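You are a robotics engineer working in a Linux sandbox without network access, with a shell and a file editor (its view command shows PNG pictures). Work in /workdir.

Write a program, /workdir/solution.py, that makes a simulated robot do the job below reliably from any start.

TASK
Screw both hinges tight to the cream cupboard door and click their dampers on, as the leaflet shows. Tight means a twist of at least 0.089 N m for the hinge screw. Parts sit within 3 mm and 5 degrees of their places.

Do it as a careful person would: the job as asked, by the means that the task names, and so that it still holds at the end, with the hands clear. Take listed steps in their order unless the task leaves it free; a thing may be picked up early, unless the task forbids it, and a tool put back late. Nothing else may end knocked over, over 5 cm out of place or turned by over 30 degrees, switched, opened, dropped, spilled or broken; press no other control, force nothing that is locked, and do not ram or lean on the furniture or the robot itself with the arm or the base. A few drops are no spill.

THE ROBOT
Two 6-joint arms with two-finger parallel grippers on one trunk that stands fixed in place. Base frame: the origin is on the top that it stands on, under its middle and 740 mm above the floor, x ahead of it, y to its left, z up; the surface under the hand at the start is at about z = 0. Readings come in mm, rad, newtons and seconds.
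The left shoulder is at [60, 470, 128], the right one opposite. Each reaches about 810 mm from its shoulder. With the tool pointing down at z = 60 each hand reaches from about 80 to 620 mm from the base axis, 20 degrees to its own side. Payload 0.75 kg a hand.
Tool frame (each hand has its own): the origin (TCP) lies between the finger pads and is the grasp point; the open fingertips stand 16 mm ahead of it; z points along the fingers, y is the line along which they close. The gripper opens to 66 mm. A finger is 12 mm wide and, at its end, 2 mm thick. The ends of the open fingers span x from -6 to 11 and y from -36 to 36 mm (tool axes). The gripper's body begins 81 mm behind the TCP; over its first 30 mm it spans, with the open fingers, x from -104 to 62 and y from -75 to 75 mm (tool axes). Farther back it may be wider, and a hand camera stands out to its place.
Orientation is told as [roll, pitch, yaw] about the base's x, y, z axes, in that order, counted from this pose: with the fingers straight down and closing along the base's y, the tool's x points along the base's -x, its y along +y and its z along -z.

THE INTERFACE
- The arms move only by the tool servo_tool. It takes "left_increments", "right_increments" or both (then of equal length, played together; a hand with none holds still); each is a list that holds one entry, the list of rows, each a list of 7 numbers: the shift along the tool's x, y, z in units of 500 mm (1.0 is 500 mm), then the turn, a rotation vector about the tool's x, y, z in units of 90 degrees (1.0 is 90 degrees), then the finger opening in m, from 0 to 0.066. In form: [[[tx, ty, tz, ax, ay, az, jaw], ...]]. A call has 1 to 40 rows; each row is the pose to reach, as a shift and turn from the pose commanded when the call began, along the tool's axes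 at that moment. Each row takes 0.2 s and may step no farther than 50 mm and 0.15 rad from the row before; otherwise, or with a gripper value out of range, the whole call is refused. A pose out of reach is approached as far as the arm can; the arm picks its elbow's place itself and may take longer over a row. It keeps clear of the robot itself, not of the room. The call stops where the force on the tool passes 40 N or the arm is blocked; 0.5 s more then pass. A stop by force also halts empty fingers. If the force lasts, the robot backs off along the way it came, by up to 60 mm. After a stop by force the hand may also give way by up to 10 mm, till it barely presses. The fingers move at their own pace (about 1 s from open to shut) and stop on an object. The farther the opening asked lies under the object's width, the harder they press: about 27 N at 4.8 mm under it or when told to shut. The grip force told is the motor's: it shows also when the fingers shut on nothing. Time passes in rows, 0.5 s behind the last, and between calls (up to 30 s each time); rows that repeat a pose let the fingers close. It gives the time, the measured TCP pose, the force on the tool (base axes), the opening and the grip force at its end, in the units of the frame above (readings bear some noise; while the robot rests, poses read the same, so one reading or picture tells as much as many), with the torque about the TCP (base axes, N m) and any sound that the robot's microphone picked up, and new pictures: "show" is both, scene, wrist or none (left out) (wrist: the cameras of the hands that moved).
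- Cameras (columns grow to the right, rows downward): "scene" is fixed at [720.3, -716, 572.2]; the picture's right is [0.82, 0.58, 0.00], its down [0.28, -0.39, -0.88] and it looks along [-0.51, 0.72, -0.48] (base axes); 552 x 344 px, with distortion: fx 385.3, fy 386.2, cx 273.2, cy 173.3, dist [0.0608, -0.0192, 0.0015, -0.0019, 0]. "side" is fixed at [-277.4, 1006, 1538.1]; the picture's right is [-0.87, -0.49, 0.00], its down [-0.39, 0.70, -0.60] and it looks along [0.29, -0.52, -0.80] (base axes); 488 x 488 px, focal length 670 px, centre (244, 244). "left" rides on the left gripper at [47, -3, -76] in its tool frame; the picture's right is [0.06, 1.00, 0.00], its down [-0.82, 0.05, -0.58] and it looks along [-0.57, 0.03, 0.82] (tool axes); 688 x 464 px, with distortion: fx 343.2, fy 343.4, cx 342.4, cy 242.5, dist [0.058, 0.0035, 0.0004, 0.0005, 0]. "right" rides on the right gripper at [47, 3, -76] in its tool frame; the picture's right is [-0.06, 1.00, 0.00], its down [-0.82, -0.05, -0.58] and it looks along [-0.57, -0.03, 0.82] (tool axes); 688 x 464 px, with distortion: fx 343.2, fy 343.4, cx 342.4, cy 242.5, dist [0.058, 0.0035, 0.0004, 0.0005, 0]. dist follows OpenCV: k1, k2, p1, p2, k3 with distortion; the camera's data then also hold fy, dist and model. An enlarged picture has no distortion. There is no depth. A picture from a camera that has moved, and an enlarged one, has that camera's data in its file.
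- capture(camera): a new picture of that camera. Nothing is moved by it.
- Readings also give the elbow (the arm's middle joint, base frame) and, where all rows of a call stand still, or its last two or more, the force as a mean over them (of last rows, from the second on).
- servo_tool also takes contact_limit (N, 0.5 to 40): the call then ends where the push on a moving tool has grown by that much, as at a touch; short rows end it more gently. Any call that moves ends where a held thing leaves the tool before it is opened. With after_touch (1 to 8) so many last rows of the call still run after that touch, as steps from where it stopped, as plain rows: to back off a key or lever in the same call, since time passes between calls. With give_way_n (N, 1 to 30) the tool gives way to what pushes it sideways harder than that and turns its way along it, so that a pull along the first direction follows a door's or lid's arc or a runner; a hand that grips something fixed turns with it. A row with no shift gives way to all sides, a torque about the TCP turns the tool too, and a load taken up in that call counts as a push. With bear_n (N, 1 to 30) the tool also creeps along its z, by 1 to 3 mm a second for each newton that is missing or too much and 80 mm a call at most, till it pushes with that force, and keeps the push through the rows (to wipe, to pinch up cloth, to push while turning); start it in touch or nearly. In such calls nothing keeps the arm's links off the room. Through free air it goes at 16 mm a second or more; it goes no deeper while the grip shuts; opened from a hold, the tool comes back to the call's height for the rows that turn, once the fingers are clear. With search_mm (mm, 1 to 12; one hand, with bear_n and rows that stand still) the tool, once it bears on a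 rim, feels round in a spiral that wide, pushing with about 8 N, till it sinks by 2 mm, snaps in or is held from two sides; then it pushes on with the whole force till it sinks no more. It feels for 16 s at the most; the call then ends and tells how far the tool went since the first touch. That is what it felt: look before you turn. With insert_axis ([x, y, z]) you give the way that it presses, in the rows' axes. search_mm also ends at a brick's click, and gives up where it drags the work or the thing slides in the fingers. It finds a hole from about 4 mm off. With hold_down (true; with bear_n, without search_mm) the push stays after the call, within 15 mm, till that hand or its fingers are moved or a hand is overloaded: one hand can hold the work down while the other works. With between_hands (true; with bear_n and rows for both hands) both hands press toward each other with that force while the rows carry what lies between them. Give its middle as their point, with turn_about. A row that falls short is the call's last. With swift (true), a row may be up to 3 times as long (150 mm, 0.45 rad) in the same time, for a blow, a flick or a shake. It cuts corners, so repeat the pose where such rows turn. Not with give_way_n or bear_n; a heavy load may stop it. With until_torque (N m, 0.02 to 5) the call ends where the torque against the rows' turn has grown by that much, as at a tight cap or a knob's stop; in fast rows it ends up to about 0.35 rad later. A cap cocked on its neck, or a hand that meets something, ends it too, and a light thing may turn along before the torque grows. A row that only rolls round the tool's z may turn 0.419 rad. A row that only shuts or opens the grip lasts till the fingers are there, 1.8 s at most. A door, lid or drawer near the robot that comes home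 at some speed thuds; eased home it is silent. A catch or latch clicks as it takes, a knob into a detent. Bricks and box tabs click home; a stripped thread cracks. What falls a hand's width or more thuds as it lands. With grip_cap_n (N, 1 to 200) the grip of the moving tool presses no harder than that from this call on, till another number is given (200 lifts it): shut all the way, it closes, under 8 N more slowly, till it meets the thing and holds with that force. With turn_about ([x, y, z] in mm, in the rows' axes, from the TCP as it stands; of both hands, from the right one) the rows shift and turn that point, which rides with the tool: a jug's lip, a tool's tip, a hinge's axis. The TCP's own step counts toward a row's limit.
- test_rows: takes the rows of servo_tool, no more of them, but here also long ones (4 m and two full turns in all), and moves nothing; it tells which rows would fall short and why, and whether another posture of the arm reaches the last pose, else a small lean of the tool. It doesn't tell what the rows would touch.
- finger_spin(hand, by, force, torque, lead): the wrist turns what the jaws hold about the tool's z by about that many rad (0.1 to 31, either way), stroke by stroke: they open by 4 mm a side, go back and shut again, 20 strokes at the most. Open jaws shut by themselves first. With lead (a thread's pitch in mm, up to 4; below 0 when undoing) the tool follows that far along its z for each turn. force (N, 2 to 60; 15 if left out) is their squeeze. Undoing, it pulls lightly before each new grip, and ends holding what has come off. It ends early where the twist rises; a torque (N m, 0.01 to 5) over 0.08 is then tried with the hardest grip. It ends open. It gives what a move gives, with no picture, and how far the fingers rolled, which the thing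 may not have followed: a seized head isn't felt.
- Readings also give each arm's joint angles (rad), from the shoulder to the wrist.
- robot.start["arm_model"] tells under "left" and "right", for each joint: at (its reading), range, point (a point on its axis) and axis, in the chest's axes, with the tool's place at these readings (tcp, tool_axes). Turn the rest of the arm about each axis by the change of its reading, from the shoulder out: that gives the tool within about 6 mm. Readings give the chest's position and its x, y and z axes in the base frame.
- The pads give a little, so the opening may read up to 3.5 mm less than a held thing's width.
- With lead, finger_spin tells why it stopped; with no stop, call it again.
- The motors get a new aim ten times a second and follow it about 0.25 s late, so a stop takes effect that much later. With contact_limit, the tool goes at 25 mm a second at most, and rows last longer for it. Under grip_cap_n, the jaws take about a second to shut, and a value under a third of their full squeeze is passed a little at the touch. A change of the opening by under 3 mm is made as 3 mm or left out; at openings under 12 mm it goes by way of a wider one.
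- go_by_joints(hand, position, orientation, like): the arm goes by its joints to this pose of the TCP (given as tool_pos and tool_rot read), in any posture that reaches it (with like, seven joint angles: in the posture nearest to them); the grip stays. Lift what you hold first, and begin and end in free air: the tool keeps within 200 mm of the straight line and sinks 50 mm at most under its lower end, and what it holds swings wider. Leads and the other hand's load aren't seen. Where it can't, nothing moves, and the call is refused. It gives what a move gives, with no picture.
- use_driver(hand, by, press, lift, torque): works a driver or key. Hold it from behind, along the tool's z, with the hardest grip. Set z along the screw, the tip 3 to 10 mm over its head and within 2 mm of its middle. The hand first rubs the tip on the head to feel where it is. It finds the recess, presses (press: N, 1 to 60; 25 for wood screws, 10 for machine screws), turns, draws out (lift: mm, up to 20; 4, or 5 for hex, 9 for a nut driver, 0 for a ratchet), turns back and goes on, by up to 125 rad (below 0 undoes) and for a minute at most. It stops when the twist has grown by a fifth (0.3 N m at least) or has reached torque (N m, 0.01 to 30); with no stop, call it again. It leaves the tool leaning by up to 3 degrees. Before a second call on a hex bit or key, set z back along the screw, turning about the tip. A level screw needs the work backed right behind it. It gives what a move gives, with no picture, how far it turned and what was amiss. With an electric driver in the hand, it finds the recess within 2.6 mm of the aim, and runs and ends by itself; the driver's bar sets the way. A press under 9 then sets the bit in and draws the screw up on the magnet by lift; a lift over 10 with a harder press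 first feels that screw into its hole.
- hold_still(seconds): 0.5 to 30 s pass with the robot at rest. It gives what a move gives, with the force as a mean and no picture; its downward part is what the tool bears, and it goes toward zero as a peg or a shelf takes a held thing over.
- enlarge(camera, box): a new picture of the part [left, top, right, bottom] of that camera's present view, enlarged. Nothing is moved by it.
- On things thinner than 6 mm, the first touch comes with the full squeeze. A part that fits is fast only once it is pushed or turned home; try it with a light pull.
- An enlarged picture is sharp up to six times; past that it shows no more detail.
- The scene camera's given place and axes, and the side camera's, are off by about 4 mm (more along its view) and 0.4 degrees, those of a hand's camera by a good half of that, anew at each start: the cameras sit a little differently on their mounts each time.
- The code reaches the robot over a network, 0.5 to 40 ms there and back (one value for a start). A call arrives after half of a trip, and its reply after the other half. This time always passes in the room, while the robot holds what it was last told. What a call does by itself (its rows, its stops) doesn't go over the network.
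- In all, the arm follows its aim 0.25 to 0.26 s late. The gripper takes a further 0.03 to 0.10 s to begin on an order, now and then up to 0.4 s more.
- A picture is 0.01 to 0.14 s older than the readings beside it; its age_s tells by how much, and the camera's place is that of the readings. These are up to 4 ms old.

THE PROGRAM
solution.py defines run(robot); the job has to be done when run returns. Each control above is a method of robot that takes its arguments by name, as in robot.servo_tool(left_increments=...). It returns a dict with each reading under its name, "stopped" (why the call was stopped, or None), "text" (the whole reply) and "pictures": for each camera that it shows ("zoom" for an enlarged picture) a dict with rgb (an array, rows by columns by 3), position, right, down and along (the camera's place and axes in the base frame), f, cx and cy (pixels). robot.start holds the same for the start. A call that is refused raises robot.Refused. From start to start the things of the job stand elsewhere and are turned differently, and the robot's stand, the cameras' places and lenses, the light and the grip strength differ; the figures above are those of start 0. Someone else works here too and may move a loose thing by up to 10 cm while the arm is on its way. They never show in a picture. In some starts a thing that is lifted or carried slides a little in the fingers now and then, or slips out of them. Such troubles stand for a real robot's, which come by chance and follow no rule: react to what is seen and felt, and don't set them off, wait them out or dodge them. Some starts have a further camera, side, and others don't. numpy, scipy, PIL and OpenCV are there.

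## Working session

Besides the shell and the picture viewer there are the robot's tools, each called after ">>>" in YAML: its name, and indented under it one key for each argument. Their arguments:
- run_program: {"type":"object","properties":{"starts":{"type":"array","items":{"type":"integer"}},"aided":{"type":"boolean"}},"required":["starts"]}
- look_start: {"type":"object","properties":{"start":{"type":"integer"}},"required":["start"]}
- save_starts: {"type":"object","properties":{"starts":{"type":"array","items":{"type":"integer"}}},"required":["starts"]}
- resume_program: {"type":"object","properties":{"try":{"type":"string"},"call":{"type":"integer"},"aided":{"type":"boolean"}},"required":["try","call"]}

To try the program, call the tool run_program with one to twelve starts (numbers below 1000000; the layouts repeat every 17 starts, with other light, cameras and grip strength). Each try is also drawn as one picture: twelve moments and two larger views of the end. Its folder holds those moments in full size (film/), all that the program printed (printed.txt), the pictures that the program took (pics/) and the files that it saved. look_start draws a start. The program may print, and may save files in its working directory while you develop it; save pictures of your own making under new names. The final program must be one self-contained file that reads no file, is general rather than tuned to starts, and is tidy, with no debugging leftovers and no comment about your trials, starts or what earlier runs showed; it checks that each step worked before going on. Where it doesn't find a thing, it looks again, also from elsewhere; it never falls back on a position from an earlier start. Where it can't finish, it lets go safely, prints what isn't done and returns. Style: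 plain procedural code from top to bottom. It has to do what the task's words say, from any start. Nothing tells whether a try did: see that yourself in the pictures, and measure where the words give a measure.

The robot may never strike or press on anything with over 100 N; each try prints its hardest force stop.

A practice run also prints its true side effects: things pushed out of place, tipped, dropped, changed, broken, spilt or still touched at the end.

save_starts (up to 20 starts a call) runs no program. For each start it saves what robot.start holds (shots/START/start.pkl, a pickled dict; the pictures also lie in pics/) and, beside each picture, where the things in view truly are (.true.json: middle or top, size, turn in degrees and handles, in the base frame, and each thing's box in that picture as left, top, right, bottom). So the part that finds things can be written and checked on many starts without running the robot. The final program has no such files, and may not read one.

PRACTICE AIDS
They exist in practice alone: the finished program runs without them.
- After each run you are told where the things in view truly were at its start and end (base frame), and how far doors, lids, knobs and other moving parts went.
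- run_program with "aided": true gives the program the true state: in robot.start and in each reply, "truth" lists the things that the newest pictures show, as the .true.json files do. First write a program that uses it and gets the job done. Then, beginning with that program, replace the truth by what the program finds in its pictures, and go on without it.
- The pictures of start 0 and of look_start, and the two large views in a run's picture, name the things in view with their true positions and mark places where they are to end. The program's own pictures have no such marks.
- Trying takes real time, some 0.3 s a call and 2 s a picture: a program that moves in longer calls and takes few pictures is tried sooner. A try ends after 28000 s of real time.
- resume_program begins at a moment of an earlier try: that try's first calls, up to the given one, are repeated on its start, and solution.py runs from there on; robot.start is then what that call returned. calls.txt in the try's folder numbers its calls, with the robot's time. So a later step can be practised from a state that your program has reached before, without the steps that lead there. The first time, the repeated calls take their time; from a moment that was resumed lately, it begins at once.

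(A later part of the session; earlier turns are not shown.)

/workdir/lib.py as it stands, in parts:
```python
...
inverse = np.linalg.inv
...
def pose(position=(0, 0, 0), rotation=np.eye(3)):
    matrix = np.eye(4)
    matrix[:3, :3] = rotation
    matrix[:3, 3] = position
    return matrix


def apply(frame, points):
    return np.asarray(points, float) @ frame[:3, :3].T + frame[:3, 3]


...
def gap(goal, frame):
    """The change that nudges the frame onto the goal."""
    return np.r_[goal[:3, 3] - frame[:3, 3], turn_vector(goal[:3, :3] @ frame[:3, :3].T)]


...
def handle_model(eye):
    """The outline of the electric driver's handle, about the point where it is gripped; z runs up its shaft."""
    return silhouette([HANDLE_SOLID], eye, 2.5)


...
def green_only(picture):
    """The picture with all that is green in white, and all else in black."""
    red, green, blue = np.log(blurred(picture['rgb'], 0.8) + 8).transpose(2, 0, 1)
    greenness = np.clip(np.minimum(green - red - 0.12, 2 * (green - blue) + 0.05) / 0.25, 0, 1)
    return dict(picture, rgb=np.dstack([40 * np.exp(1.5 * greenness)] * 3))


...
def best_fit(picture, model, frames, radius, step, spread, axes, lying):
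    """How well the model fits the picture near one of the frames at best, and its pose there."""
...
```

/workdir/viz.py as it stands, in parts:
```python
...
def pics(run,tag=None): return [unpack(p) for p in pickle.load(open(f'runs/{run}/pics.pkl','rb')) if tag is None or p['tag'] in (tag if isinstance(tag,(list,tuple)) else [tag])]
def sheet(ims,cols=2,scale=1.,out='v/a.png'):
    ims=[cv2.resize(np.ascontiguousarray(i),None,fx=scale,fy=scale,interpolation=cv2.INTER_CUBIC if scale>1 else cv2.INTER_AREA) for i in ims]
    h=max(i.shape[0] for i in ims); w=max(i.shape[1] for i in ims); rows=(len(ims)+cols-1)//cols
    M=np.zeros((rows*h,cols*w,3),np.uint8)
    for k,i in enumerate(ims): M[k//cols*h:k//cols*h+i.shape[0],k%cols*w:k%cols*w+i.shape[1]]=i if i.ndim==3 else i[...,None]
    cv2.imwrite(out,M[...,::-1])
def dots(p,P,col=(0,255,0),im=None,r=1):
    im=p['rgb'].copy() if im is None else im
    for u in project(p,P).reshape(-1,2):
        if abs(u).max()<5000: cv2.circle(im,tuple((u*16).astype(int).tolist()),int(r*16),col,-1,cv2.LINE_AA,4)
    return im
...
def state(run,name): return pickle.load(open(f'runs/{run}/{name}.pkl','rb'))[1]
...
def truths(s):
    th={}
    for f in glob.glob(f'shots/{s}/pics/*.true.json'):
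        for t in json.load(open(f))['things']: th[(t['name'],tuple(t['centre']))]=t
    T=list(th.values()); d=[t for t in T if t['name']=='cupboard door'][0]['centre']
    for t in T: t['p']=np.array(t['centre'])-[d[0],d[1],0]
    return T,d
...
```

```bash
cd /workdir && cat src/i_driver.py dev.py viz.py cards.py
```

```text
# ---------------------------------------------------------------- the electric driver

DRIVER = kind_of_part(
    name='driver', model=handle_model, boxes=[(-21, 21, -21, 21, -34, 76), (-30, 30, -14, 14, -58, -34), (-3, 3, -3, 3, -144, -58)],
    width=41.7, opening=66, weight=3.3, nose=DRIVER_TIP, turns=np.arange(-20, 21) * 0.08, lead_in=7, accuracy=0.7)
DRIVER_GRIP = pose(rotation=attitude(0, -np.pi / 2))
SEATED = 9.8        # how far a screw goes in from where it stands


def find_handle(robot, arm, frame, radius):
    """The pose of the driver's handle near a frame, as the camera under the level hand sees it, or None."""
    picture = green_only(look(robot, arm))
    frames = [frame @ pose([ahead, 0, 0], about_y(pitch)) for ahead in np.linspace(-radius, radius, 5) for pitch in (0, -0.1, 0.1, -0.2, 0.2)]
    return match(picture, handle_model, frames, radius, 1.2, [3, 3, 3, 0.03, 0.05, 0.05], frame[:3, :3])


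def check_driver(robot, arm):
    """Measures how the driver sits in the fingers. False if it isn't there."""
    frame = find_handle(robot, arm, load_now(arm), 6) if holding(arm) else None
    if frame is not None:
        arm['held'] = inverse(tool_now(arm)) @ aligned(frame[:3, 3], np.cross(frame[:3, 0], tool_now(arm)[:3, 1]), tool_now(arm))
    return frame is not None


def bend_wrist(robot, job, arm, bent):
    """Parks the arm with its wrist bent down (1) or up (-1)."""
    return park(robot, job, arm) and (arm['bent'] == bent or swing(robot, arm, [PARKED[bent]]))


def take_driver(robot, job, arm):
    """Comes down over the standing driver with the hand level, grips its handle and draws it out of the tool block."""
    if not (park(robot, job, arm['other']) and locate_driver(robot, job) and bend_wrist(robot, job, arm, -1)):
        return False
    turns = [job['driver'] @ pose(rotation=about_z(angle)) for angle in (0, 0.15, -0.15, 0.3, -0.3)]
    frame = next((turned for turned in turns if all(within_range(joints_for(arm, shifted(turned @ DRIVER_GRIP, UP * height)), 0.08)
                                                    for height in (0, 60, 120))), turns[0])
    if not travel(robot, job, arm, joints_for(arm, shifted(frame @ DRIVER_GRIP, UP * 95))):
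        return False
    for height, radius in ((55, 16), (0, 8), (0, 5)):
        seen = find_handle(robot, arm, frame, radius)
        if seen is not None:
            frame = shifted(frame, (seen - frame)[:3, 3] * [1, 1, 0])
        goals = [shifted(frame @ DRIVER_GRIP, UP * up) for up in (tool_now(arm)[2, 3] - STANDING, height)]
        if seen is None or not all(slide(robot, arm, goal, 8) for goal in goals):
            slide(robot, arm, shifted(tool_now(arm), UP * (STANDING + 100 - tool_now(arm)[2, 3])), 8)
            return False
    set_jaw(robot, arm, 0)
    arm['load'], arm['held'], arm['weight'] = DRIVER, inverse(tool_now(arm)) @ frame, DRIVER['weight']
    if not check_driver(robot, arm):
        let_go(robot, arm, 100)
        return False
    job['home'] = load_now(arm)
    map_tool_block(job, BLOCK_TOP + 2)
    rise(robot, arm, 100, 6)
    return True


def return_driver(robot, job, arm):
    """Stands the driver in the tool block again. True if it is seen to stand there, free of the hand."""
    home = job['home']
    over = shifted(home, UP * (BLOCK_TOP - apply(home, DRIVER_TIP)[2]))
    set_calibration(arm, arm['fit'])
    if not (park(robot, job, arm['other']) and check_driver(robot, arm)
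            and travel(robot, job, arm, joints_for(arm, shifted(over, UP * 25) @ inverse(arm['held'])))):
        return False
    for offset in probes(3.5, 7):
        plunge = check_driver(robot, arm) and line_up(robot, arm, shifted(over, offset), 11)
        if not plunge:
            return False
        if play(robot, arm, plunge) and check_driver(robot, arm) and nose_miss(arm, over)[2] < -6 and load_now(arm)[2, 2] > np.cos(0.1):
            slide(robot, arm, shifted(home, offset / 2 - UP * 2) @ inverse(arm['held']), 4)
            break
        rise(robot, arm, 15, 5)
    if nose_miss(arm, over)[2] > -30:
        return False
    let_go(robot, arm, 55)
    standing = find_handle(robot, arm, home, 8)
    rise(robot, arm, 50, 8)
    map_tool_block(job, 230)
    return bend_wrist(robot, job, arm, 1) and standing is not None


def sight_bit(robot, arm, slot):
    """The other hand's line of sight to the bit's tip, measured against a standing screw, in the tool's frame; or None."""
    watcher, tip = arm['other'], load_now(arm) @ pose(DRIVER_TIP)
    picture = zoom(robot, watcher, (slot[:3, 3] + tip[:3, 3]) / 2 + UP * 6, 30)
    if not register(picture and roughened(picture, slot[:3, 3]), watcher, started_model, slot, 6, 0.35):
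        return None
    bit = match(dict(picture, pose=camera_now(watcher)), bit_model, [tip], 9, 0.4, [2, 2, 2, 0.03, 0.03, 0.03])
    return None if bit is None else apply(inverse(tool_now(arm)), [camera_now(watcher)[:3, 3], bit[:3, 3]])


def locate_bit(robot, job, arm, slot):
    """Has the other hand look at the bit and the screw from two sides, and corrects where the tip is taken to be."""
    watcher, sights, weights = arm['other'], [], 0.02 * np.eye(3)
    set_calibration(watcher, watcher['fit'])
    posts = watch_posts(job, watcher, slot[:3, 3] + UP * 4, (170, 330), (0.7, 1.2))
    for _ in range(min(len(posts), 6)):
        others = np.array(sights or [sight for _, sight in posts])
        posts.sort(key=lambda post: 0.01 * effort(watcher, post[0]) + 0.3 * abs(post[1][2]) - norm(np.cross(others, post[1]), axis=1).mean())
        q, sight = posts.pop(0)
        line = sight_bit(robot, arm, slot) if travel(robot, job, watcher, q) else None
        if line is not None:
            across = np.eye(3) - np.outer(*[direction(line[1] - line[0])] * 2)
            sights, weights = sights + [sight], weights + across
            arm['held'] = shifted(arm['held'], np.linalg.solve(weights, across @ (line[1] - apply(arm['held'], DRIVER_TIP))))
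            if np.linalg.eigvalsh(weights)[0] > 0.13:
                return True
    return False


def feed(robot, arm, place):
    """Follows the screw straight down with an even push, which sets the driver going, till its clutch clicks."""
    start, arm['heard'], force = arm['q'], '', 8.0
    tool, point = place @ inverse(arm['held']), apply(arm['held'], DRIVER_TIP)
    for _ in range(16):
        before = nose_miss(arm, place)[2]
        q = joints_for(arm, shifted(tool, UP * (before - 2)))
        way = np.sign(joints_for(arm, shifted(tool, UP * (before - 12))) - q)
        aim = q + lag(arm, q, way) + strain(arm, q, -UP * force, point)
        if not play(robot, arm, [aim] * 5) or 'click' in arm['heard'] or force > 20 or before < -SEATED - 12:
            break
        force += 2 * (before - nose_miss(arm, place)[2] < 0.6)
    return 'click' in arm['heard']


def drive_screw(robot, job, arm, slot):
    """Drives the screw that stands at a slot. True if the clutch clicks with the head down on the flange."""
    on_head = pose(apply(slot, UP * HEAD_HEIGHT) - DRIVER_TIP)
    cost, place = best_place(job, arm, DRIVER, inverse(arm['held']), on_head)
    if not (cost < np.inf and park(robot, job, arm['other'])
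            and travel(robot, job, arm, joints_for(arm, shifted(place, UP * 16) @ inverse(arm['held'])))
            and check_driver(robot, arm) and slide(robot, arm, shifted(place, UP * 14) @ inverse(arm['held']), 4)
            and locate_bit(robot, job, arm, slot)):
        return False
    plunge = line_up(robot, arm, place, 3)
    clicked = bool(plunge) and play(robot, arm, plunge) and feed(robot, arm, place)
    relax(robot, arm)
    rise(robot, arm, 35, 6)
    seat = shifted(slot, -UP * SEATED)
    head = match(zoom(robot, arm['other'], seat[:3, 3] + UP * 6, 15), head_model, [seat], 12, 0.3, [1, 1, 1, 0.02, 0.02, 0.02])
    return clicked and head is not None and norm((head - seat)[:3, 3]) < 2


def drive_screws(robot, job, slots):
    """Fetches the driver, drives the screws that stand at these slots and puts it back. Gives the slots that aren't done."""
    arm = job['arms']['right']
    if not take_driver(robot, job, arm):
        return slots
    left = [slot for slot in slots if not drive_screw(robot, job, arm, slot)]
    return_driver(robot, job, arm)
    return left
# ---- dev only
import pickle, time, os
np.set_printoptions(precision=2,suppress=True,linewidth=200)
LOG=[]; PICS=[]
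class Spy:
    def __init__(s,robot,n=0): s.r=robot; s.start=robot.start; s.Refused=robot.Refused; s.n=n; s.truth=robot.start.get('truth'); s.t=robot.start.get('time')
    def __getattr__(s,name):
        def f(**k):
            s.n+=1
            r=getattr(s.r,name)(**k)
            if 'time' in r: s.t=r['time']
            LOG.append((s.n,name,k,{a:b for a,b in r.items() if a not in('pictures',)}))
            return r
        return f
def keep(robot,tag,p,**k):
    if p is not None: PICS.append(dict(p,tag=tag,n=robot.n,free=p['free'].astype(np.uint8),**k))
    return p
def save(robot,name,state):
    pickle.dump((robot.n,state,{k:{a:b for a,b in v.items()} for k,v in robot.start['pictures'].items()}),open(f'{name}.pkl','wb')); print('saved',name,'call',robot.n,'t',robot.t)
def load(robot,path):
    n,state,pics=pickle.load(open('/workdir/'+path,'rb')); robot.n=n; robot.start=dict(robot.start,pictures=pics); return state
def dump():
    pickle.dump(LOG,open('log.pkl','wb')); pickle.dump(PICS,open('pics.pkl','wb'))
def say(robot,arm,tag='',goal=None,point=(0,0,16)):
    r=arm['reply']; h=arm['side']; t=tool_now(arm)
    print(robot.n,tag,h[0],'p',apply(t,point),'' if goal is None else 'miss %s %s'%(apply(t,point)-apply(goal,point),np.degrees(gap(t,goal)[3:])),'F',r[h+'_ft_force'],'w',r[h+'_grip_width'],r[h+'_gripper_force'],r['stopped'] or '')
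rad=np.radians

def spy_on(robot):
    """keeps every hand picture, tagged by its caller"""
    import sys
    g=globals(); dress0=g['dress']
    def dress1(p,arm):
        out=dict(dress0(p,arm),n=robot.n)
        PICS.append(dict(out,rgb=cv2.imencode('.jpg',out['rgb'],[cv2.IMWRITE_JPEG_QUALITY,97,cv2.IMWRITE_JPEG_SAMPLING_FACTOR,cv2.IMWRITE_JPEG_SAMPLING_FACTOR_444])[1],free=np.packbits(out['free']>0.5),tag=sys._getframe(2).f_code.co_name,n=robot.n,side=arm['side'],q=arm['q'],width=arm['width'],cream=arm.get('cream'),tool=tool_now(arm)))
        return out
    g['dress']=dress1
def show(v):
    if isinstance(v,np.ndarray) and v.shape==(4,4): return '<%s z%s>'%(v[:3,3].round(1),v[:3,2])
    if isinstance(v,dict): return v.get('name') or v.get('side','job')[0]
    if isinstance(v,(tuple,list)): return '('+' '.join(show(x) for x in v[:5])+')' if len(v)<6 else '[%d]'%len(v)
    if isinstance(v,(float,np.floating)): return '%.2f'%v
    return str(v)
OUT=[]
def note(*a): OUT.append(' '.join(x if isinstance(x,str) else show(x) for x in a))
def trace(robot):
    """logs the main steps to trace.txt"""
    g=globals()
    def wrap_(name,after):
        if name not in g: return
        f=g[name]
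        def w(*a,**k):
            n=robot.n; r=f(*a,**k); x=after(r,*a,**k)
            if x is not None: note('%d-%d'%(n,robot.n),name,*x)
            return r
        g[name]=w
    def fit_note(r,p,model,frames,radius,step,spread,axes,lying):
        for P in PICS[-2:]:
            if P['n']==p.get('n'): P.setdefault('fits',[]).append((model.__name__,r[0],P['pose']@inverse(p['pose'])@r[1],frames[0]))
        return model.__name__,'q',r[0],r[1],'d',gap(r[1],frames[0])[:3] if len(frames)<8 else ''
    wrap_('best_fit',fit_note)
    wrap_('hint',lambda r,j,k:(k,r))
    wrap_('survey_again',lambda r,*a:('',))
    wrap_('travel',lambda r,ro,j,a,q:None if r else ('FAILED',a,q,a['reply']['stopped']))
    wrap_('play',lambda r,ro,a,aims:None if r else ('STOP',a,a['reply']['stopped'],[k for k in a['reply'] if 'reach' in k],apply(tool_now(a),[0,0,16]),a['width']))
    wrap_('hover',lambda r,ro,a,goal,pt,*x:(a,r is not None,'at',apply(tool_now(a),pt),'miss',apply(tool_now(a),pt)-apply(goal,pt)))
    def held(a): return 'held',a['held'][:3,3],'p%.0f'%np.degrees(np.arctan2(-a['held'][0,2],-a['held'][2,2])),'skew%.0f'%np.degrees(a['held'][1,2]),'w',a['width']
    wrap_('find_load',lambda r,p,a,m:(a,r,*held(a),'at',load_now(a)[:3,3]))
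    wrap_('register',lambda r,p,a,*x:(a,r,a['base'][:3,3]-(pose(a['fit'][12:15]*CALIBRATION_SPREAD[12:15],turn(a['fit'][15:]*CALIBRATION_SPREAD[15:]))@a['first base'])[:3,3]))
    wrap_('sight_screw',lambda r,ro,a,h:(a,'blind',r,*held(a),'tip',apply(load_now(a),[0,0,-15])-h[:3,3],'axis',load_now(a)[:3,2]))
    wrap_('post_watcher',lambda r,ro,j,w,t,e:(w,r,camera_now(w)[:3,3]-t,e-t))
    wrap_('choose_way',lambda r,*a:(r[0],r[2]))
    wrap_('pick',lambda r,ro,j,a,k,f,gr:(a,k,r,f[:3,3],'w',a['width']))
    for nm in ('push_screw_in','start_screw','fit_hinge','click_damper_on','set_in'): wrap_(nm,lambda r,ro,j,a,*x:(a,r,x[-1][:3,3] if nm!='set_in' and hasattr(x[-1],'shape') else '',a['heard']))
    wrap_('find_handle',lambda r,ro,a,f,rr:(r,'' if r is None else gap(r,f)[:3],'' if r is None else np.degrees(gap(r,f)[3:]),'tool',tool_now(a)[:3,3]))
    wrap_('check_driver',lambda r,ro,a:(r,'grip',a['held'][:3,3],'tip',apply(a['held'],DRIVER_TIP),a['width']))
    wrap_('sight_bit',lambda r,ro,a,s:(None if r is None else r[1],camera_now(a['other'])[:3,3]-s[:3,3]))
    wrap_('locate_bit',lambda r,ro,j,a,s:(r,apply(a['held'],DRIVER_TIP)))
    for nm in ('take_driver','return_driver','drive_screw','bend_wrist','locate_driver'): wrap_(nm,lambda r,*a:(r,))
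    wrap_('relay_way',lambda r,*a:(r[0],r[1],r[3]))
    wrap_('lay_down',lambda r,*a:(r,))
    wrap_('rise',lambda r,ro,a,h,*x:None)
    wrap_('seen_near',lambda r,ro,a,k,s:(None if r is None else gap(r,s),))
    wrap_('install',lambda r,ro,j,k,s,f:(k,'left',len(r),'t',robot.t))
    play0=g['play']
    import sys
    def play1(ro,a,aims):
        r=play0(ro,a,aims); who=sys._getframe(1).f_code.co_name
        if who in ('set_in','push_screw_in','pick','press_till_snap','feed','return_driver','drive_screw','click_damper_on'):
            note(str(robot.n),'  play in',who,'nose',apply(tool_now(a)@a['held'],a['load']['nose']) if a['load'] else '','tips',apply(tool_now(a),[0,0,16]),'F',a['reply'][a['side']+'_ft_force'],a['heard'])
        return r
    g['play']=play1
def upgrade(job,hinges=True):
    L,R=job['arms']['left'],job['arms']['right']; L['other'],R['other']=R,L
    for a in job['arms'].values():
        if len(a['fit'])==24: a['fit']=np.delete(a['fit'],range(6,12)); a['failures']=[]; calibrate(a)
    if hinges:
        job['tall'][(job['tall']<40)]=0
        for s in HINGE_SLOTS: mark_fitted(job,HINGE,s)
    update_heights(job); return job
def rekind(job):
    for a in job['arms'].values():
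        if a['load']: a['load']=globals()[a['load']['name'].upper()]
def run(robot):
    robot=Spy(robot); spy_on(robot); trace(robot)
    try: main(robot)
    finally: dump(); open('trace.txt','w').write('\n'.join(OUT)+'\n')
from lib import *
def unpack(p):
    if p['rgb'].ndim==3: return p
    rgb=cv2.imdecode(p['rgb'],1); return dict(p,rgb=rgb,free=np.unpackbits(p['free'])[:rgb.shape[0]*rgb.shape[1]].reshape(rgb.shape[:2]).astype(np.float32))
def pics(run,tag=None): return [unpack(p) for p in pickle.load(open(f'runs/{run}/pics.pkl','rb')) if tag is None or p['tag'] in (tag if isinstance(tag,(list,tuple)) else [tag])]
def sheet(ims,cols=2,scale=1.,out='v/a.png'):
    ims=[cv2.resize(np.ascontiguousarray(i),None,fx=scale,fy=scale,interpolation=cv2.INTER_CUBIC if scale>1 else cv2.INTER_AREA) for i in ims]
    h=max(i.shape[0] for i in ims); w=max(i.shape[1] for i in ims); rows=(len(ims)+cols-1)//cols
    M=np.zeros((rows*h,cols*w,3),np.uint8)
    for k,i in enumerate(ims): M[k//cols*h:k//cols*h+i.shape[0],k%cols*w:k%cols*w+i.shape[1]]=i if i.ndim==3 else i[...,None]
    cv2.imwrite(out,M[...,::-1])
def dots(p,P,col=(0,255,0),im=None,r=1):
    im=p['rgb'].copy() if im is None else im
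    for u in project(p,P).reshape(-1,2):
        if abs(u).max()<5000: cv2.circle(im,tuple((u*16).astype(int).tolist()),int(r*16),col,-1,cv2.LINE_AA,4)
    return im
def flat(p,F,x0,x1,y0,y1,s=8,g=10):
    xs=np.arange(x0,x1,1/s); ys=np.arange(y1,y0,-1/s); X,Y=np.meshgrid(xs,ys)
    im=np.ascontiguousarray(sample(p['rgb'],project(p,apply(F,np.stack([X,Y,0*X],-1)))))
    if g:
        for x in np.arange(np.ceil(x0/g)*g,x1,g):
            for y in np.arange(np.ceil(y0/g)*g,y1,g): cv2.drawMarker(im,(int(round((x-x0)*s)),int(round((y1-y)*s))),(0,255,0),cv2.MARKER_CROSS,15 if x==0 and y==0 else 5)
    return im
def tri(obs):
    A=np.zeros((3,3));b=np.zeros(3);L=[]
    for p,u in obs:
        d=rays(p,u)[0]; d/=norm(d); M=np.eye(3)-np.outer(d,d); A+=M; b+=M@p['pose'][:3,3]; L.append((M,p['pose'][:3,3]))
    x=np.linalg.solve(A,b); return x,[round(norm(M@(x-o)),2) for M,o in L]
def state(run,name): return pickle.load(open(f'runs/{run}/{name}.pkl','rb'))[1]
def hmap(H):
    lv=np.digitize(H,[1,13,19,23,33,46,76,121,181,236]); pal=np.array([[0,0,0],[0,0,200],[60,60,60],[0,140,255],[0,220,220],[0,220,0],[200,220,0],[255,160,0],[255,60,0],[255,0,200],[255,255,255]],np.uint8)
    return pal[lv][::-1,::-1]
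import json,glob
def truths(s):
    th={}
    for f in glob.glob(f'shots/{s}/pics/*.true.json'):
        for t in json.load(open(f))['things']: th[(t['name'],tuple(t['centre']))]=t
    T=list(th.values()); d=[t for t in T if t['name']=='cupboard door'][0]['centre']
    for t in T: t['p']=np.array(t['centre'])-[d[0],d[1],0]
    return T,d
def replay(run):
    j=state(run,'cal')
    for a in j['arms'].values(): calibrate(a)
    j.update(tall=np.full(FLOOR.shape, TALL), occupied=np.ones(FLOOR.shape, bool), sightings=np.zeros(FLOOR.shape),votes={colour: np.zeros(FLOOR.shape) for colour in COLOUR_HEIGHTS})
    left, right = j['arms'].values()
    ahead, aside, _ = np.moveaxis(apply(inverse(left['base']), CELLS), -1, 0)
    j['bench'] = ((ahead > 30) & (ahead < 720) & (abs(aside) < 620) & (disc(shoulder_of(left), 680) | disc(shoulder_of(right), 680) | (FLOOR > 0)))
    for p in pics(run,'survey'):
        a=j['arms'][p['side']]; p['pose']=tool_at(a,p['q'])@a['mount']; note_picture(j,a,p)
    map_tall_things(j); return j
def vmap(j,T=()):
    im=hmap(j['heights'])[::-1,::-1]//2
    m=j['votes']['metal']*j['occupied']; o=j['votes']['orange']*j['occupied']
    im[m>0]=(200,200,0); im[m>1]=(255,255,255); im[o>0]=(255,0,0); im[~j['bench']]//=2
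    im=np.ascontiguousarray(im)
    for t in T:
        if t['name']=='hinge screw': cv2.circle(im,tuple(int(v) for v in cell_of(t['p'])[::-1]),8,(0,255,0),1)
    return im[::-1,::-1]
from viz import *
import sys,re
def cards(run,n0=0,n1=9999,tags=None,model='',w=330,draw=True):
    ims=[]
    for p in pics(run,tags):
        if n0<=p['n']<=n1 and 'fits' in p and re.match(model,p['fits'][0][0]):
            im=p['rgb'].copy(); t=''
            for k,(name,q,F,F0) in enumerate(p['fits']):
                m=globals()[name]; P=apply(F,m(apply(inverse(F),p['pose'][:3,3]))[0]); t+=' %.2f'%q
                if draw: dots(p,P,((0,255,0),(255,255,0),(0,255,255))[k%3],im,1.1)
            im=cv2.resize(im,None,fx=w/im.shape[1],fy=w/im.shape[1],interpolation=cv2.INTER_AREA)
            cv2.putText(im,'%s %d %s %s'%(run[9:],p['n'],p['tag'][:8],t),(4,14),0,0.5,(255,0,0),1); ims.append(im)
    return ims
if __name__=='__main__':
    # cards.py cols width run:n0-n1:tags ...
    cols,w=int(sys.argv[1]),int(sys.argv[2]); ims=[]
    for a in sys.argv[3:]:
        f=a.split(':'); n=[int(x) for x in f[1].split('-')] if len(f)>1 and f[1] else [0,9999]
        ims+=cards(f[0],n[0],n[-1],f[2].split(',') if len(f)>2 and f[2] else None,f[3] if len(f)>3 else '',w)
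    print(len(ims)); sheet(ims[:cols*int(1500/(w*0.68))],cols)
```

View /workdir/start0/pics/000_scene.png

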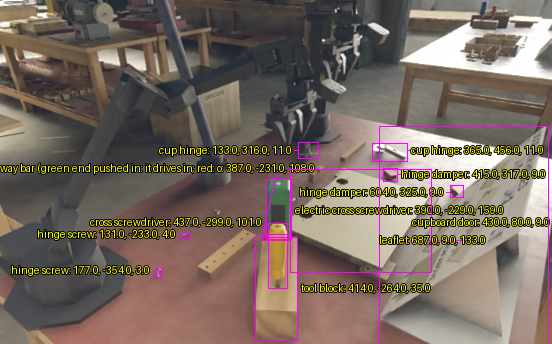

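```bash
cd /workdir && ls runs | tail -20 && ls runs/044_start6 && grep -v -E 'best_fit|hover|register|find_load' runs/044_start6/trace.txt | cut -c1-190 | sed -n '/install screw/,$p' | head -120
```

```text
038_start2
039_start0
039_start1
039_start2
039_start4
039_start5
039_start7
041_start0
041_start1
041_start16
041_start2
041_start4
042_start16
043_start16
044_start0
044_start1
044_start2
044_start4
044_start5
044_start6
cal.pkl
calls.txt
dampers.pkl
driven.pkl
film
film.png
hinges.pkl
log.pkl
pics
pics.pkl
printed.txt
screws.pkl
solution.py
trace.txt
165-381 install screw left 0 t 829.20
382-384 locate_driver True
384-387 bend_wrist True
388-389 find_handle <[  29.8 -290.9  147.8] z[ 0.11 -0.03  0.99]> [-10.31   1.68   0.14] [ 1.69  6.07 -0.31] tool [  39.48 -292.3   243.23]
391-392 find_handle <[  35.8 -292.8  152.4] z[0.07 0.01 1.  ]> [ 6.04 -1.86  4.73] [-0.58  3.83  0.91] tool [  29.78 -289.61  204.76]
394-395 find_handle <[  40.2 -292.6  153.8] z[-0.03  0.01  1.  ]> [4.37 0.14 6.08] [-0.67 -1.58 -1.4 ] tool [  35.63 -289.65  148.64]
399-400 find_handle <[  41.2 -291.2  155.5] z[-0.04  0.01  1.  ]> [0.98 1.47 7.76] [-0.32 -2.17 -0.54] tool [  40.88 -293.56  146.92]
399-400 check_driver True grip [-8.53  2.43 -0.1 ] tip [135.33   2.43   6.16] 41.60
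381-401 take_driver True
402-403 find_handle <[-97.9 125.  200.4] z[0.04 0.07 1.  ]> [-1.17 -0.17  7.68] [-3.95  2.33  2.53] tool [-94.64 123.91 184.23]
402-403 check_driver True grip [-16.18   3.43  -1.11] tip [127.73   3.43  -6.32] 41.60
406-407 sight_bit [126.39  -1.48  -1.47] [204.02  36.11 225.14]
409-410 sight_bit [139.49   1.84  -0.06] [-85.38 149.36  85.9 ]
404-410 locate_bit True [136.23   3.59  -2.68]
415   play in drive_screw nose [-91.62 124.02  32.9 ] tips [-81.96 133.92 169.76] F (0.80 0.80 0.90) 
416   play in feed nose [-93.43 121.14  25.  ] tips [-83.76 133.36 161.66] F (1.50 0.90 5.80) 
417   play in feed nose [-92.93 122.91  24.73] tips [-83.94 133.33 161.59] F (1.30 1.00 7.60) 
418   play in feed nose [-92.4  123.43  24.65] tips [-83.48 133.09 161.57] F (1.10 -0.90 9.60) 
419   play in feed nose [-92.44 123.34  24.34] tips [-84.   133.32 161.27] F (0.90 -1.20 9.60) 
420   play in feed nose [-99.16 125.79  23.54] tips [-90.4  135.9  160.44] F (-0.60 -1.80 12.30) 
421   play in feed nose [-108.01  129.75   23.15] tips [-98.2  139.61 159.99] F (-2.90 -1.80 12.40) 
422   play in feed nose [-108.    130.21   23.16] tips [-98.69 139.83 160.06] F (-0.60 2.80 13.00) 
423   play in feed nose [-108.02  130.12   23.16] tips [-97.74 139.37 160.02] F (-1.70 -2.30 15.40) 
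424   play in feed nose [-107.04  130.23   23.18] tips [-97.76 139.4  160.11] F (0.60 5.60 16.30) 
425   play in feed nose [-107.12  130.11   23.09] tips [-98.2  139.53 160.02] F (-1.10 2.30 16.80) 
401-428 drive_screw False
430-431 find_handle <[-91.9  76.3 197.6] z[-0.    0.03  1.  ]> [ 2.85 -0.16  7.88] [-1.58 -0.15 -0.41] tool [-92.53  72.79 181.94]
430-431 check_driver True grip [-15.51   0.94   3.9 ] tip [128.23   0.94  -4.73] 41.60
433-434 sight_bit [130.27  -1.86 -15.49] [-277.66  -49.02  118.24]
436-437 sight_bit [136.79   0.28 -11.91] [ 52.05 290.68 137.34]
432-437 locate_bit True [134.1   -1.83 -13.41]
440   play in drive_screw nose [-93.62  77.25  39.17] tips [-86.51  95.16 175.11] F (-1.80 -2.60 3.20) 
441   play in feed nose [-93.62  76.33  37.31] tips [-85.85  95.36 173.06] F (2.40 2.50 4.80) 
442   play in feed nose [-93.86  76.07  36.32] tips [-85.96  95.36 172.02] F (2.10 1.40 6.10) 
443   play in feed nose [-93.9   75.94  35.63] tips [-86.07  95.28 171.34] F (2.40 0.00 6.30) 
444   play in feed nose [-93.69  75.9   34.52] tips [-85.84  95.25 170.23] F (1.80 0.40 6.00) 
445   play in feed nose [-94.07  75.71  33.24] tips [-86.04  95.25 168.9 ] F (1.70 -0.60 6.30) 
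446   play in feed nose [-93.87  75.62  32.44] tips [-85.83  95.14 168.11] F (2.00 0.10 6.40) 
447   play in feed nose [-93.63  75.88  31.44] tips [-85.81  95.23 167.14] F (3.00 2.60 5.20) 
448   play in feed nose [-93.94  75.89  30.53] tips [-86.09  95.22 166.23] F (2.20 1.80 5.90) 
449   play in feed nose [-93.82  75.98  29.33] tips [-85.97  95.31 165.04] F (1.50 1.00 6.20) 
450   play in feed nose [-93.82  75.82  28.35] tips [-85.98  95.12 164.06] F (2.20 -0.60 7.20) 
451   play in feed nose [-93.87  76.25  26.24] tips [-86.03  95.59 161.94] F (1.10 -1.50 8.30) 
452   play in feed nose [-93.68  76.55  26.13] tips [-86.32  95.59 161.9 ] F (1.80 -2.70 7.70) 
453   play in feed nose [-93.52  76.81  26.04] tips [-86.43  95.71 161.85] F (2.80 1.70 6.30) click
428-456 drive_screw False
459-460 find_handle <[-93.  -69.3 204.1] z[0.01 0.   1.  ]> [-0.28  6.27 10.36] [ 0.17  0.29 -1.55] tool [-91.19 -70.22 184.39]
459-460 check_driver True grip [-19.73   2.04   0.69] tip [124.01   2.04  -8.02] 41.60
463-464 sight_bit [130.9   -4.44  -3.28] [162.06  27.   120.37]
466-467 sight_bit [139.83   1.62  -6.21] [-88.17 237.8  104.29]
461-467 locate_bit True [137.93   1.33  -7.94]
471   play in drive_screw nose [-92.64 -74.15  37.1 ] tips [-84.49 -63.8  176.48] F (-2.30 -0.70 5.80) click
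472   play in feed nose [-98.31 -72.45  35.12] tips [-88.84 -61.23 174.34] F (2.00 2.70 6.60) 
473   play in feed nose [-96.02 -75.    33.51] tips [-86.89 -63.15 172.7 ] F (0.30 0.70 7.10) 
474   play in feed nose [-100.2   -73.18   29.22] tips [-90.03 -61.04 168.32] F (1.60 3.00 3.80) 
475   play in feed nose [-101.58  -74.93   22.65] tips [-90.71 -61.86 161.62] F (0.70 2.70 3.40) 
476   play in feed nose [-100.55  -73.57   20.37] tips [-90.62 -61.93 159.53] F (-0.90 0.10 7.10) 
477   play in feed nose [-98.22 -74.11  20.49] tips [-88.67 -63.12 159.73] F (0.10 0.60 7.10) 
478   play in feed nose [-95.5  -74.72  20.3 ] tips [-86.08 -64.68 159.62] F (0.90 -2.00 8.70) 
479   play in feed nose [-91.65 -77.09  20.29] tips [-82.83 -66.63 159.62] F (1.30 -1.60 8.90) 
480   play in feed nose [-90.68 -78.3   20.09] tips [-81.62 -67.69 159.38] F (1.30 -0.70 9.90) 
481   play in feed nose [-89.28 -78.75  20.41] tips [-80.94 -68.07 159.75] F (2.30 -1.10 12.00) 
482   play in feed nose [-88.22 -79.19  20.19] tips [-79.16 -69.02 159.52] F (3.60 -0.70 14.70) 
483   play in feed nose [-87.9  -79.46  20.18] tips [-78.85 -69.25 159.51] F (3.60 -1.80 13.00) 
484   play in feed nose [-87.11 -80.02  20.2 ] tips [-78.69 -69.4  159.54] F (2.80 -1.20 16.30) 
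456-487 drive_screw False
489-490 find_handle <[-100.4 -126.5  202. ] z[-0.01 -0.05  1.  ]> [-4.83 -2.99  7.37] [ 2.85 -0.62  3.12] tool [ -94.67 -124.61  188.82]
489-490 check_driver True grip [-13.48   3.58  -4.  ] tip [130.5    3.58  -5.84] 41.60
492-493 sight_bit [130.97   0.51  -2.76] [148.05 176.74  94.73]
495-496 sight_bit [124.33  -1.91   3.76] [-194.49   69.42  131.76]
491-496 locate_bit True [126.55  -1.19   4.4 ]
505   play in drive_screw nose [ -94.6 -124.5   33.9] tips [ -89.84 -115.82  160.59] F (-1.90 -1.30 6.20) 
506   play in feed nose [ -94.67 -122.81   33.72] tips [ -90.51 -115.12  160.5 ] F (1.50 -0.20 7.60) 
507   play in feed nose [ -94.13 -123.02   33.76] tips [ -90.9  -115.31  160.57] F (0.50 0.90 8.30) 
508   play in feed nose [ -93.41 -123.94   33.96] tips [ -90.22 -115.91  160.75] F (0.80 1.40 10.60) 
509   play in feed nose [ -93.41 -124.05   33.98] tips [ -90.24 -116.09  160.77] F (1.70 1.00 10.60) 
510   play in feed nose [ -93.2  -124.49   33.98] tips [ -90.05 -116.39  160.76] F (1.70 2.50 10.30) 
511   play in feed nose [ -93.46 -124.82   33.67] tips [ -90.06 -116.69  160.45] F (1.00 1.70 13.30) 
512   play in feed nose [ -96.38 -123.37   33.53] tips [ -92.1  -115.29  160.28] F (1.50 1.70 14.80) 
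513   play in feed nose [ -98.19 -123.02   30.8 ] tips [ -92.98 -115.2   157.54] F (0.40 1.60 18.50) 
487-516 drive_screw False
518-519 find_handle <[ -96.9 -121.7  218.3] z[-0.04 -0.04  1.  ]> [0.08 1.48 6.33] [ 1.67 -2.28  0.59] tool [-101.38 -127.27  194.42]
518-519 check_driver True grip [-23.73  -0.36   7.65] tip [120.19  -0.36  12.48] 41.60
520-521 find_handle <[  33.3 -289.2  231.1] z[-0.14  0.    0.99]> [-8.73  2.76 -7.06] [ 0.32 -5.66 -2.12] tool [  34.59 -290.54  214.41]
520-521 check_driver True grip [-16.71   1.15  -1.42] tip [126.07   1.15  17.29] 41.60
529   play in return_driver nose [  46.43 -293.5    56.72] tips [  57.62 -295.53  182.29] F (1.60 1.70 2.00) 
529-530 find_handle <[  41.3 -290.4  198. ] z[-0.01 -0.    1.  ]> [-0.98  1.55 -2.66] [0.53 1.04 5.96] tool [  41.88 -293.18  183.89]
529-530 check_driver True grip [-13.95   2.55  -2.34] tip [129.14   2.55  13.75] 41.60
535-536 find_handle <[  40.3 -296.9  151.9] z[ 0.06 -0.01  1.  ]> [-0.84 -5.72 -3.56] [ 0.9   5.83 11.26] tool [  43.41 -294.15  205.94]
537-539 bend_wrist True
516-539 return_driver True
539-539 hint damper [ 63. 420.   0.]
541-541 choose_way l 0
545   play in pick nose [ 65.31 418.94  -1.76] tips [ 61.52 418.17   3.8 ] F (-0.90 -0.60 3.30) 
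543-549 pick l damper True [ 66.06 419.18  -0.5 ] w 22.30
558   play in set_in nose [-150.81 -100.63   31.57] tips [-146.16 -100.6    35.32] F (3.10 -10.10 8.50) 
559   play in press_till_snap nose [-150.94 -100.45   31.5 ] tips [-146.31 -100.41   35.27] F (-3.50 9.60 7.80) 
560   play in press_till_snap nose [-150.83 -100.75   31.29] tips [-146.2  -100.71   35.07] F (2.30 -9.30 15.50) 
561   play in press_till_snap nose [-150.87 -100.79   31.15] tips [-146.25 -100.74   34.94] F (1.70 -8.00 19.00) 
562   play in press_till_snap nose [-150.97 -100.79   31.15] tips [-146.35 -100.74   34.94] F (1.70 -5.60 20.40) 
553-562 set_in l True  
566-567 seen_near [-0.18 -0.57  0.64 -0.   -0.04 -0.02]
571   play in click_damper_on nose  tips [-152.02 -100.72   49.67] F (3.90 -9.50 9.20) 
572   play in press_till_snap nose  tips [-152.18 -100.7    49.21] F (2.30 -10.10 14.20) 
573   play in press_till_snap nose  tips [-152.66 -100.16   49.13] F (-0.60 3.80 14.60) 
574   play in press_till_snap nose  tips [-152.66 -100.07   48.93] F (-2.10 5.90 18.40) 
575   play in press_till_snap nose  tips [-152.57 -100.17   48.03] F (-3.20 11.10 19.80) snap
577-578 seen_near [-0.57 -0.28 -0.79 -0.   -0.02 -0.  ]
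549-578 click_damper_on l True [-150.2 -100.    31.6] snap
578-578 hint damper [-210.  186.    0.]
580-580 choose_way l 0
584   play in pick nose [-204.78  180.86    0.24] tips [-204.72  180.86    5.24] F (0.30 -0.70 3.30) 
582-588 pick l damper True [-204.18  180.94    0.37] w 22.30
603   play in set_in nose [-150.     98.62   36.14] tips [-149.24   98.73   42.14] F (0.00 1.60 16.60) 
604   play in press_till_snap nose [-149.86   98.64   35.93] tips [-149.12   98.79   41.93] F (1.10 -0.50 20.60) 
605   play in press_till_snap nose [-150.9    99.63   30.49] tips [-150.15   99.73   36.49] F (0.40 0.00 15.20) snap
592-605 set_in l True  snap
609-610 seen_near [-0.44 -0.66  0.34 -0.   -0.02 -0.  ]
588-610 click_damper_on l True [-150.2  100.    31.6] snap
539-610 install damper left 0 t 1284.40
```

```bash
cd /workdir && python3 cards.py 4 380 044_start6:400-520:sight_bit 044_start2:420-560:sight_bit && ls runs/044_start6/film
```

```text
18
00_0s.png
01_41s.png
02_81s.png
03_137s.png
04_208s.png
05_307s.png
06_433s.png
07_604s.png
08_787s.png
09_969s.png
10_1134s.png
11_1284s.png
```

View /workdir/v/a.png

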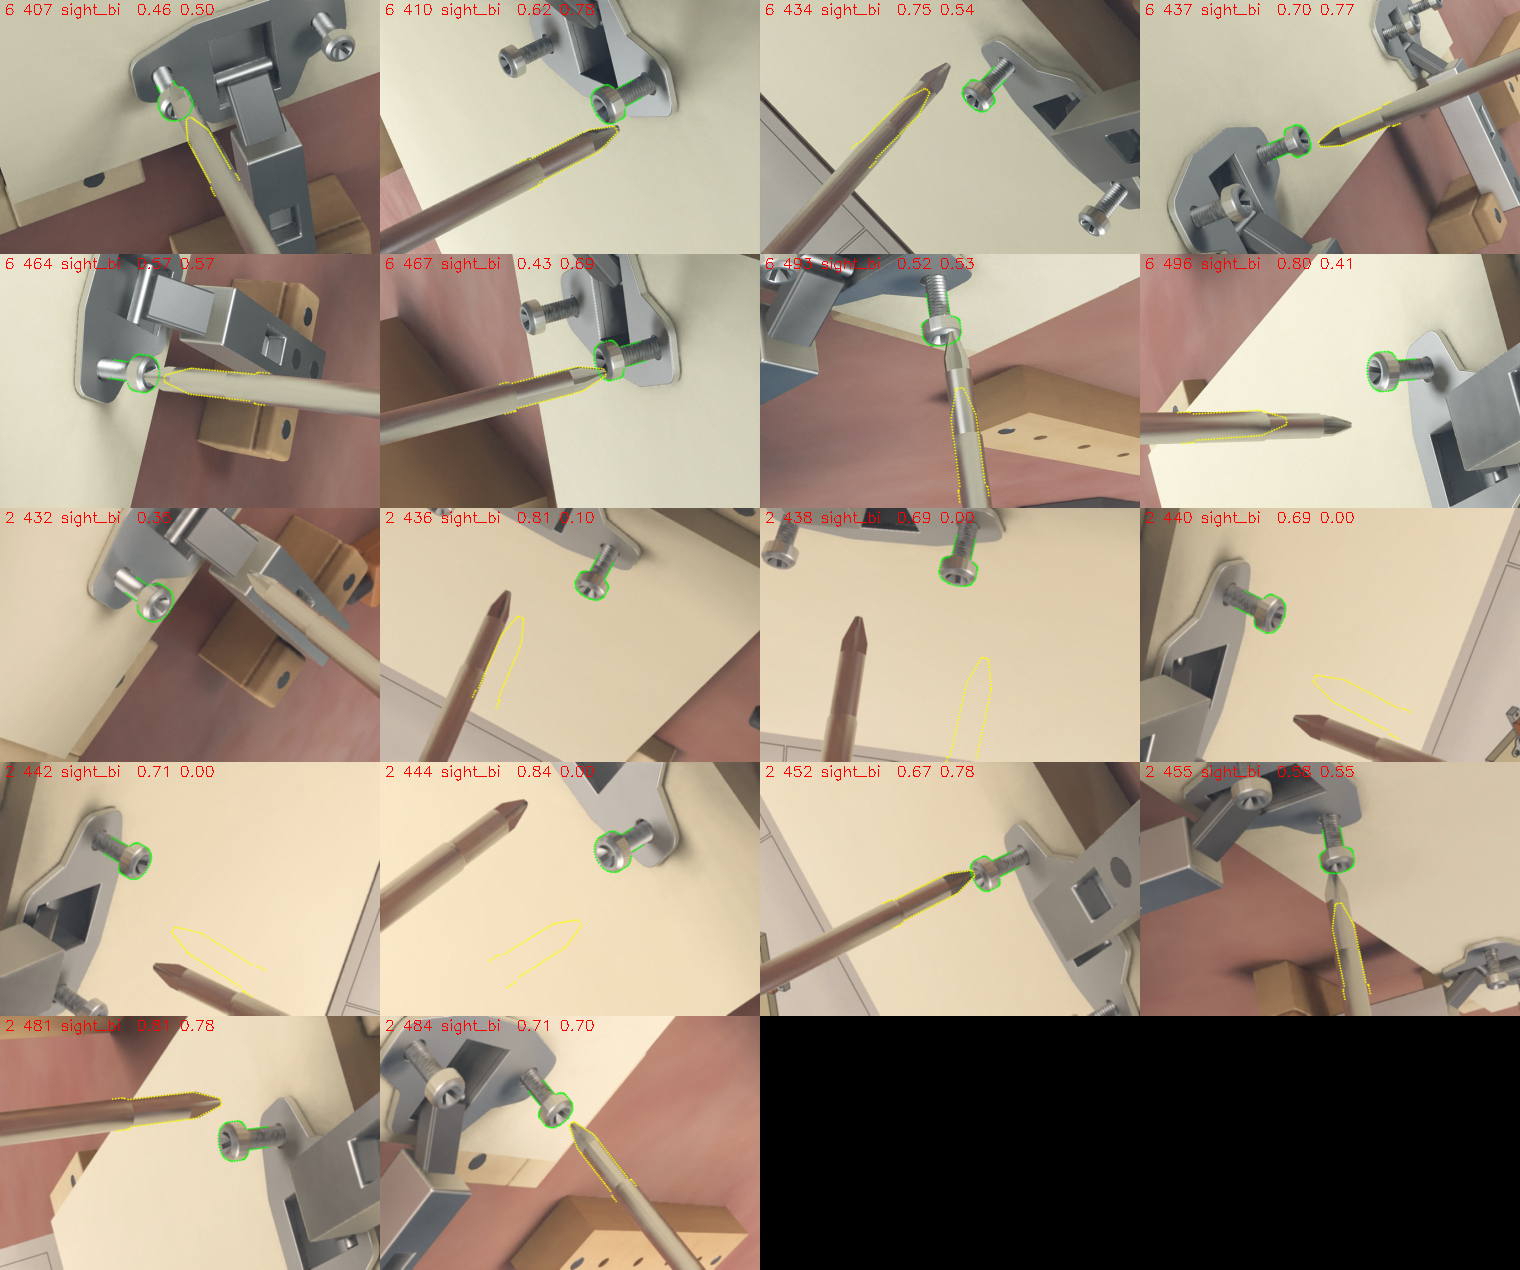

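```bash
cd /workdir && grep -l use_driver runs/*/calls.txt; for f in $(grep -l use_driver runs/*/calls.txt); do d=$(dirname $f); echo == $d; grep use_driver $f | cut -c1-300; tail -15 $d/printed.txt | cut -c1-400; done | head -100; grep -n "hole_model" -A6 src_old3/*.py | head -40
```

```text
src_old3/d_parts.py:105:def screw_hole_model(eye):
src_old3/d_parts.py-106-    """The rim of a screw's hole in the flange of a hinge."""
src_old3/d_parts.py-107-    return flat_edges([ring([0, 0, 0], 3.2, 36)])
src_old3/d_parts.py-108-
src_old3/d_parts.py-109-
src_old3/d_parts.py-110-def head_model(eye):
src_old3/d_parts.py-111-    return silhouette([HEAD_SOLID], eye, 0.5)
--
src_old3/d_parts.py:129:def hole_model(eye):
src_old3/d_parts.py-130-    """The rim of the driver's hole in the tool block."""
src_old3/d_parts.py-131-    return flat_edges([ring([0, 0, 0], 5.7, 32)])
src_old3/d_parts.py-132-
src_old3/d_parts.py-133-
src_old3/d_parts.py-134-# ---------------------------------------------------------------- fitting shapes to pictures
src_old3/d_parts.py-135-
--
src_old3/h_handle.py:241:    if not (register(own, arm, screw_hole_model, hole, 4, 0.3) and find_load(own, arm, screw_model)
src_old3/h_handle.py:242:            and register(side, watcher, screw_hole_model, hole, 4, 0.3)):
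src_old3/h_handle.py-243-        return False
src_old3/h_handle.py-244-    frame, side = load_now(arm), without_fingers(roughened(side, hole[:3, 3]), arm)
src_old3/h_handle.py-245-    frames = [swivelled(frame, [0, 0, -8], about_y(pitch)) for pitch in np.arange(-4, 5) * 0.08]
src_old3/h_handle.py-246-    again = match(side, shank_model, frames, 5, 0.3, [1, 1, 1, 0.05, 0.05, 0.05])
src_old3/h_handle.py-247-    if again is not None:
src_old3/h_handle.py-248-        arm['held'] = inverse(tool_now(arm)) @ placed_by_two_views(own, frame, side, again, -SCREW_LENGTH)
```

```bash
cd /workdir && cat > t.py <<'E'
from viz import *
def upper(eye):
    e=handle_model(eye); return [c[e[0][:,2]>-26] for c in e]
ims=[]
for s in (1,2,5,6):
    run='044_start%d'%s
    T,d=truths(s); tr=[t for t in T if 'electric' in t['name'] and 'way' not in t['name']][0]
    j=state(run,'cal'); 
    P=pics(run,'find_handle')[:3]
    print(s,'truth',tr['p'],'located',j['driver'][:3,3])
    for p in P:
        F=j['driver']
        q,f=best_fit(green_only(p),upper,[F@pose([a,0,0]) for a in (0,-6,6)],10,1.2,[4,4,0.5,0.003,0.003,0.05],np.eye(3),False)
        print('  ',p['n'],'tool',p['tool'][:3,3],'q %.2f'%q,gap(f,F)[:3],np.degrees(gap(f,F)[3:]))
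        ims.append(dots(p,apply(F,upper(apply(inverse(F),p['pose'][:3,3]))[0]),(255,0,0),dots(p,apply(f,upper(apply(inverse(f),p['pose'][:3,3]))[0]),(255,255,0),None,2),2))
sheet(ims,3,0.6)
E
python3 t.py
```

```text
1 truth [ -44. -312.  159.] located [ -39.19 -312.54  148.62]
   523 tool [ -41.97 -312.48  241.92] q 0.49 [-1.47 -2.1   1.41] [ 0.06 -0.02  3.68]
   526 tool [ -42.84 -312.8   202.55] q 0.89 [-4.33 -0.37  0.81] [ 0.07 -0.05  3.21]
   529 tool [ -38.63 -313.76  148.28] q 0.88 [-3.9  -0.48  2.88] [-0.1   0.39 -0.18]
2 truth [  -9. -266.  159.] located [  -4.86 -266.12  148.6 ]
   414 tool [  -5.45 -266.12  242.34] q 0.52 [-0.82 -1.15  1.25] [-0.05 -0.03 -0.67]
   417 tool [  -2.43 -268.27  202.27] q 0.80 [-2.58  1.68  2.73] [-0.28  0.1  -0.08]
   420 tool [  -4.65 -266.93  147.8 ] q 0.89 [-2.07  1.57  8.11] [-0.27  0.13  0.  ]
5 truth [ -34. -299.  159.] located [ -28.99 -298.53  149.42]
   812 tool [ -34.84 -295.05  244.12] q 0.55 [-1.   -1.26  0.04] [ 0.04 -0.03  4.29]
   815 tool [ -34.78 -300.1   204.43] q 0.71 [-1.71 -0.58  3.16] [-0.05 -0.18  7.37]
   818 tool [ -28.74 -299.82  149.68] q 0.78 [-0.95  1.47  8.24] [-0.41 -0.33  0.16]
6 truth [  36. -293.  159.] located [  40.5  -292.16  148.72]
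   389 tool [  39.48 -292.3   243.23] q 0.56 [-4.47 -0.3   0.47] [-0.   -0.06  3.27]
   392 tool [  29.78 -289.61  204.76] q 0.85 [-4.   -0.53  0.22] [-0.16 -0.12  2.97]
   395 tool [  35.63 -289.65  148.64] q 0.93 [-0.42 -0.35  8.21] [-0.43 -0.18  1.23]
```

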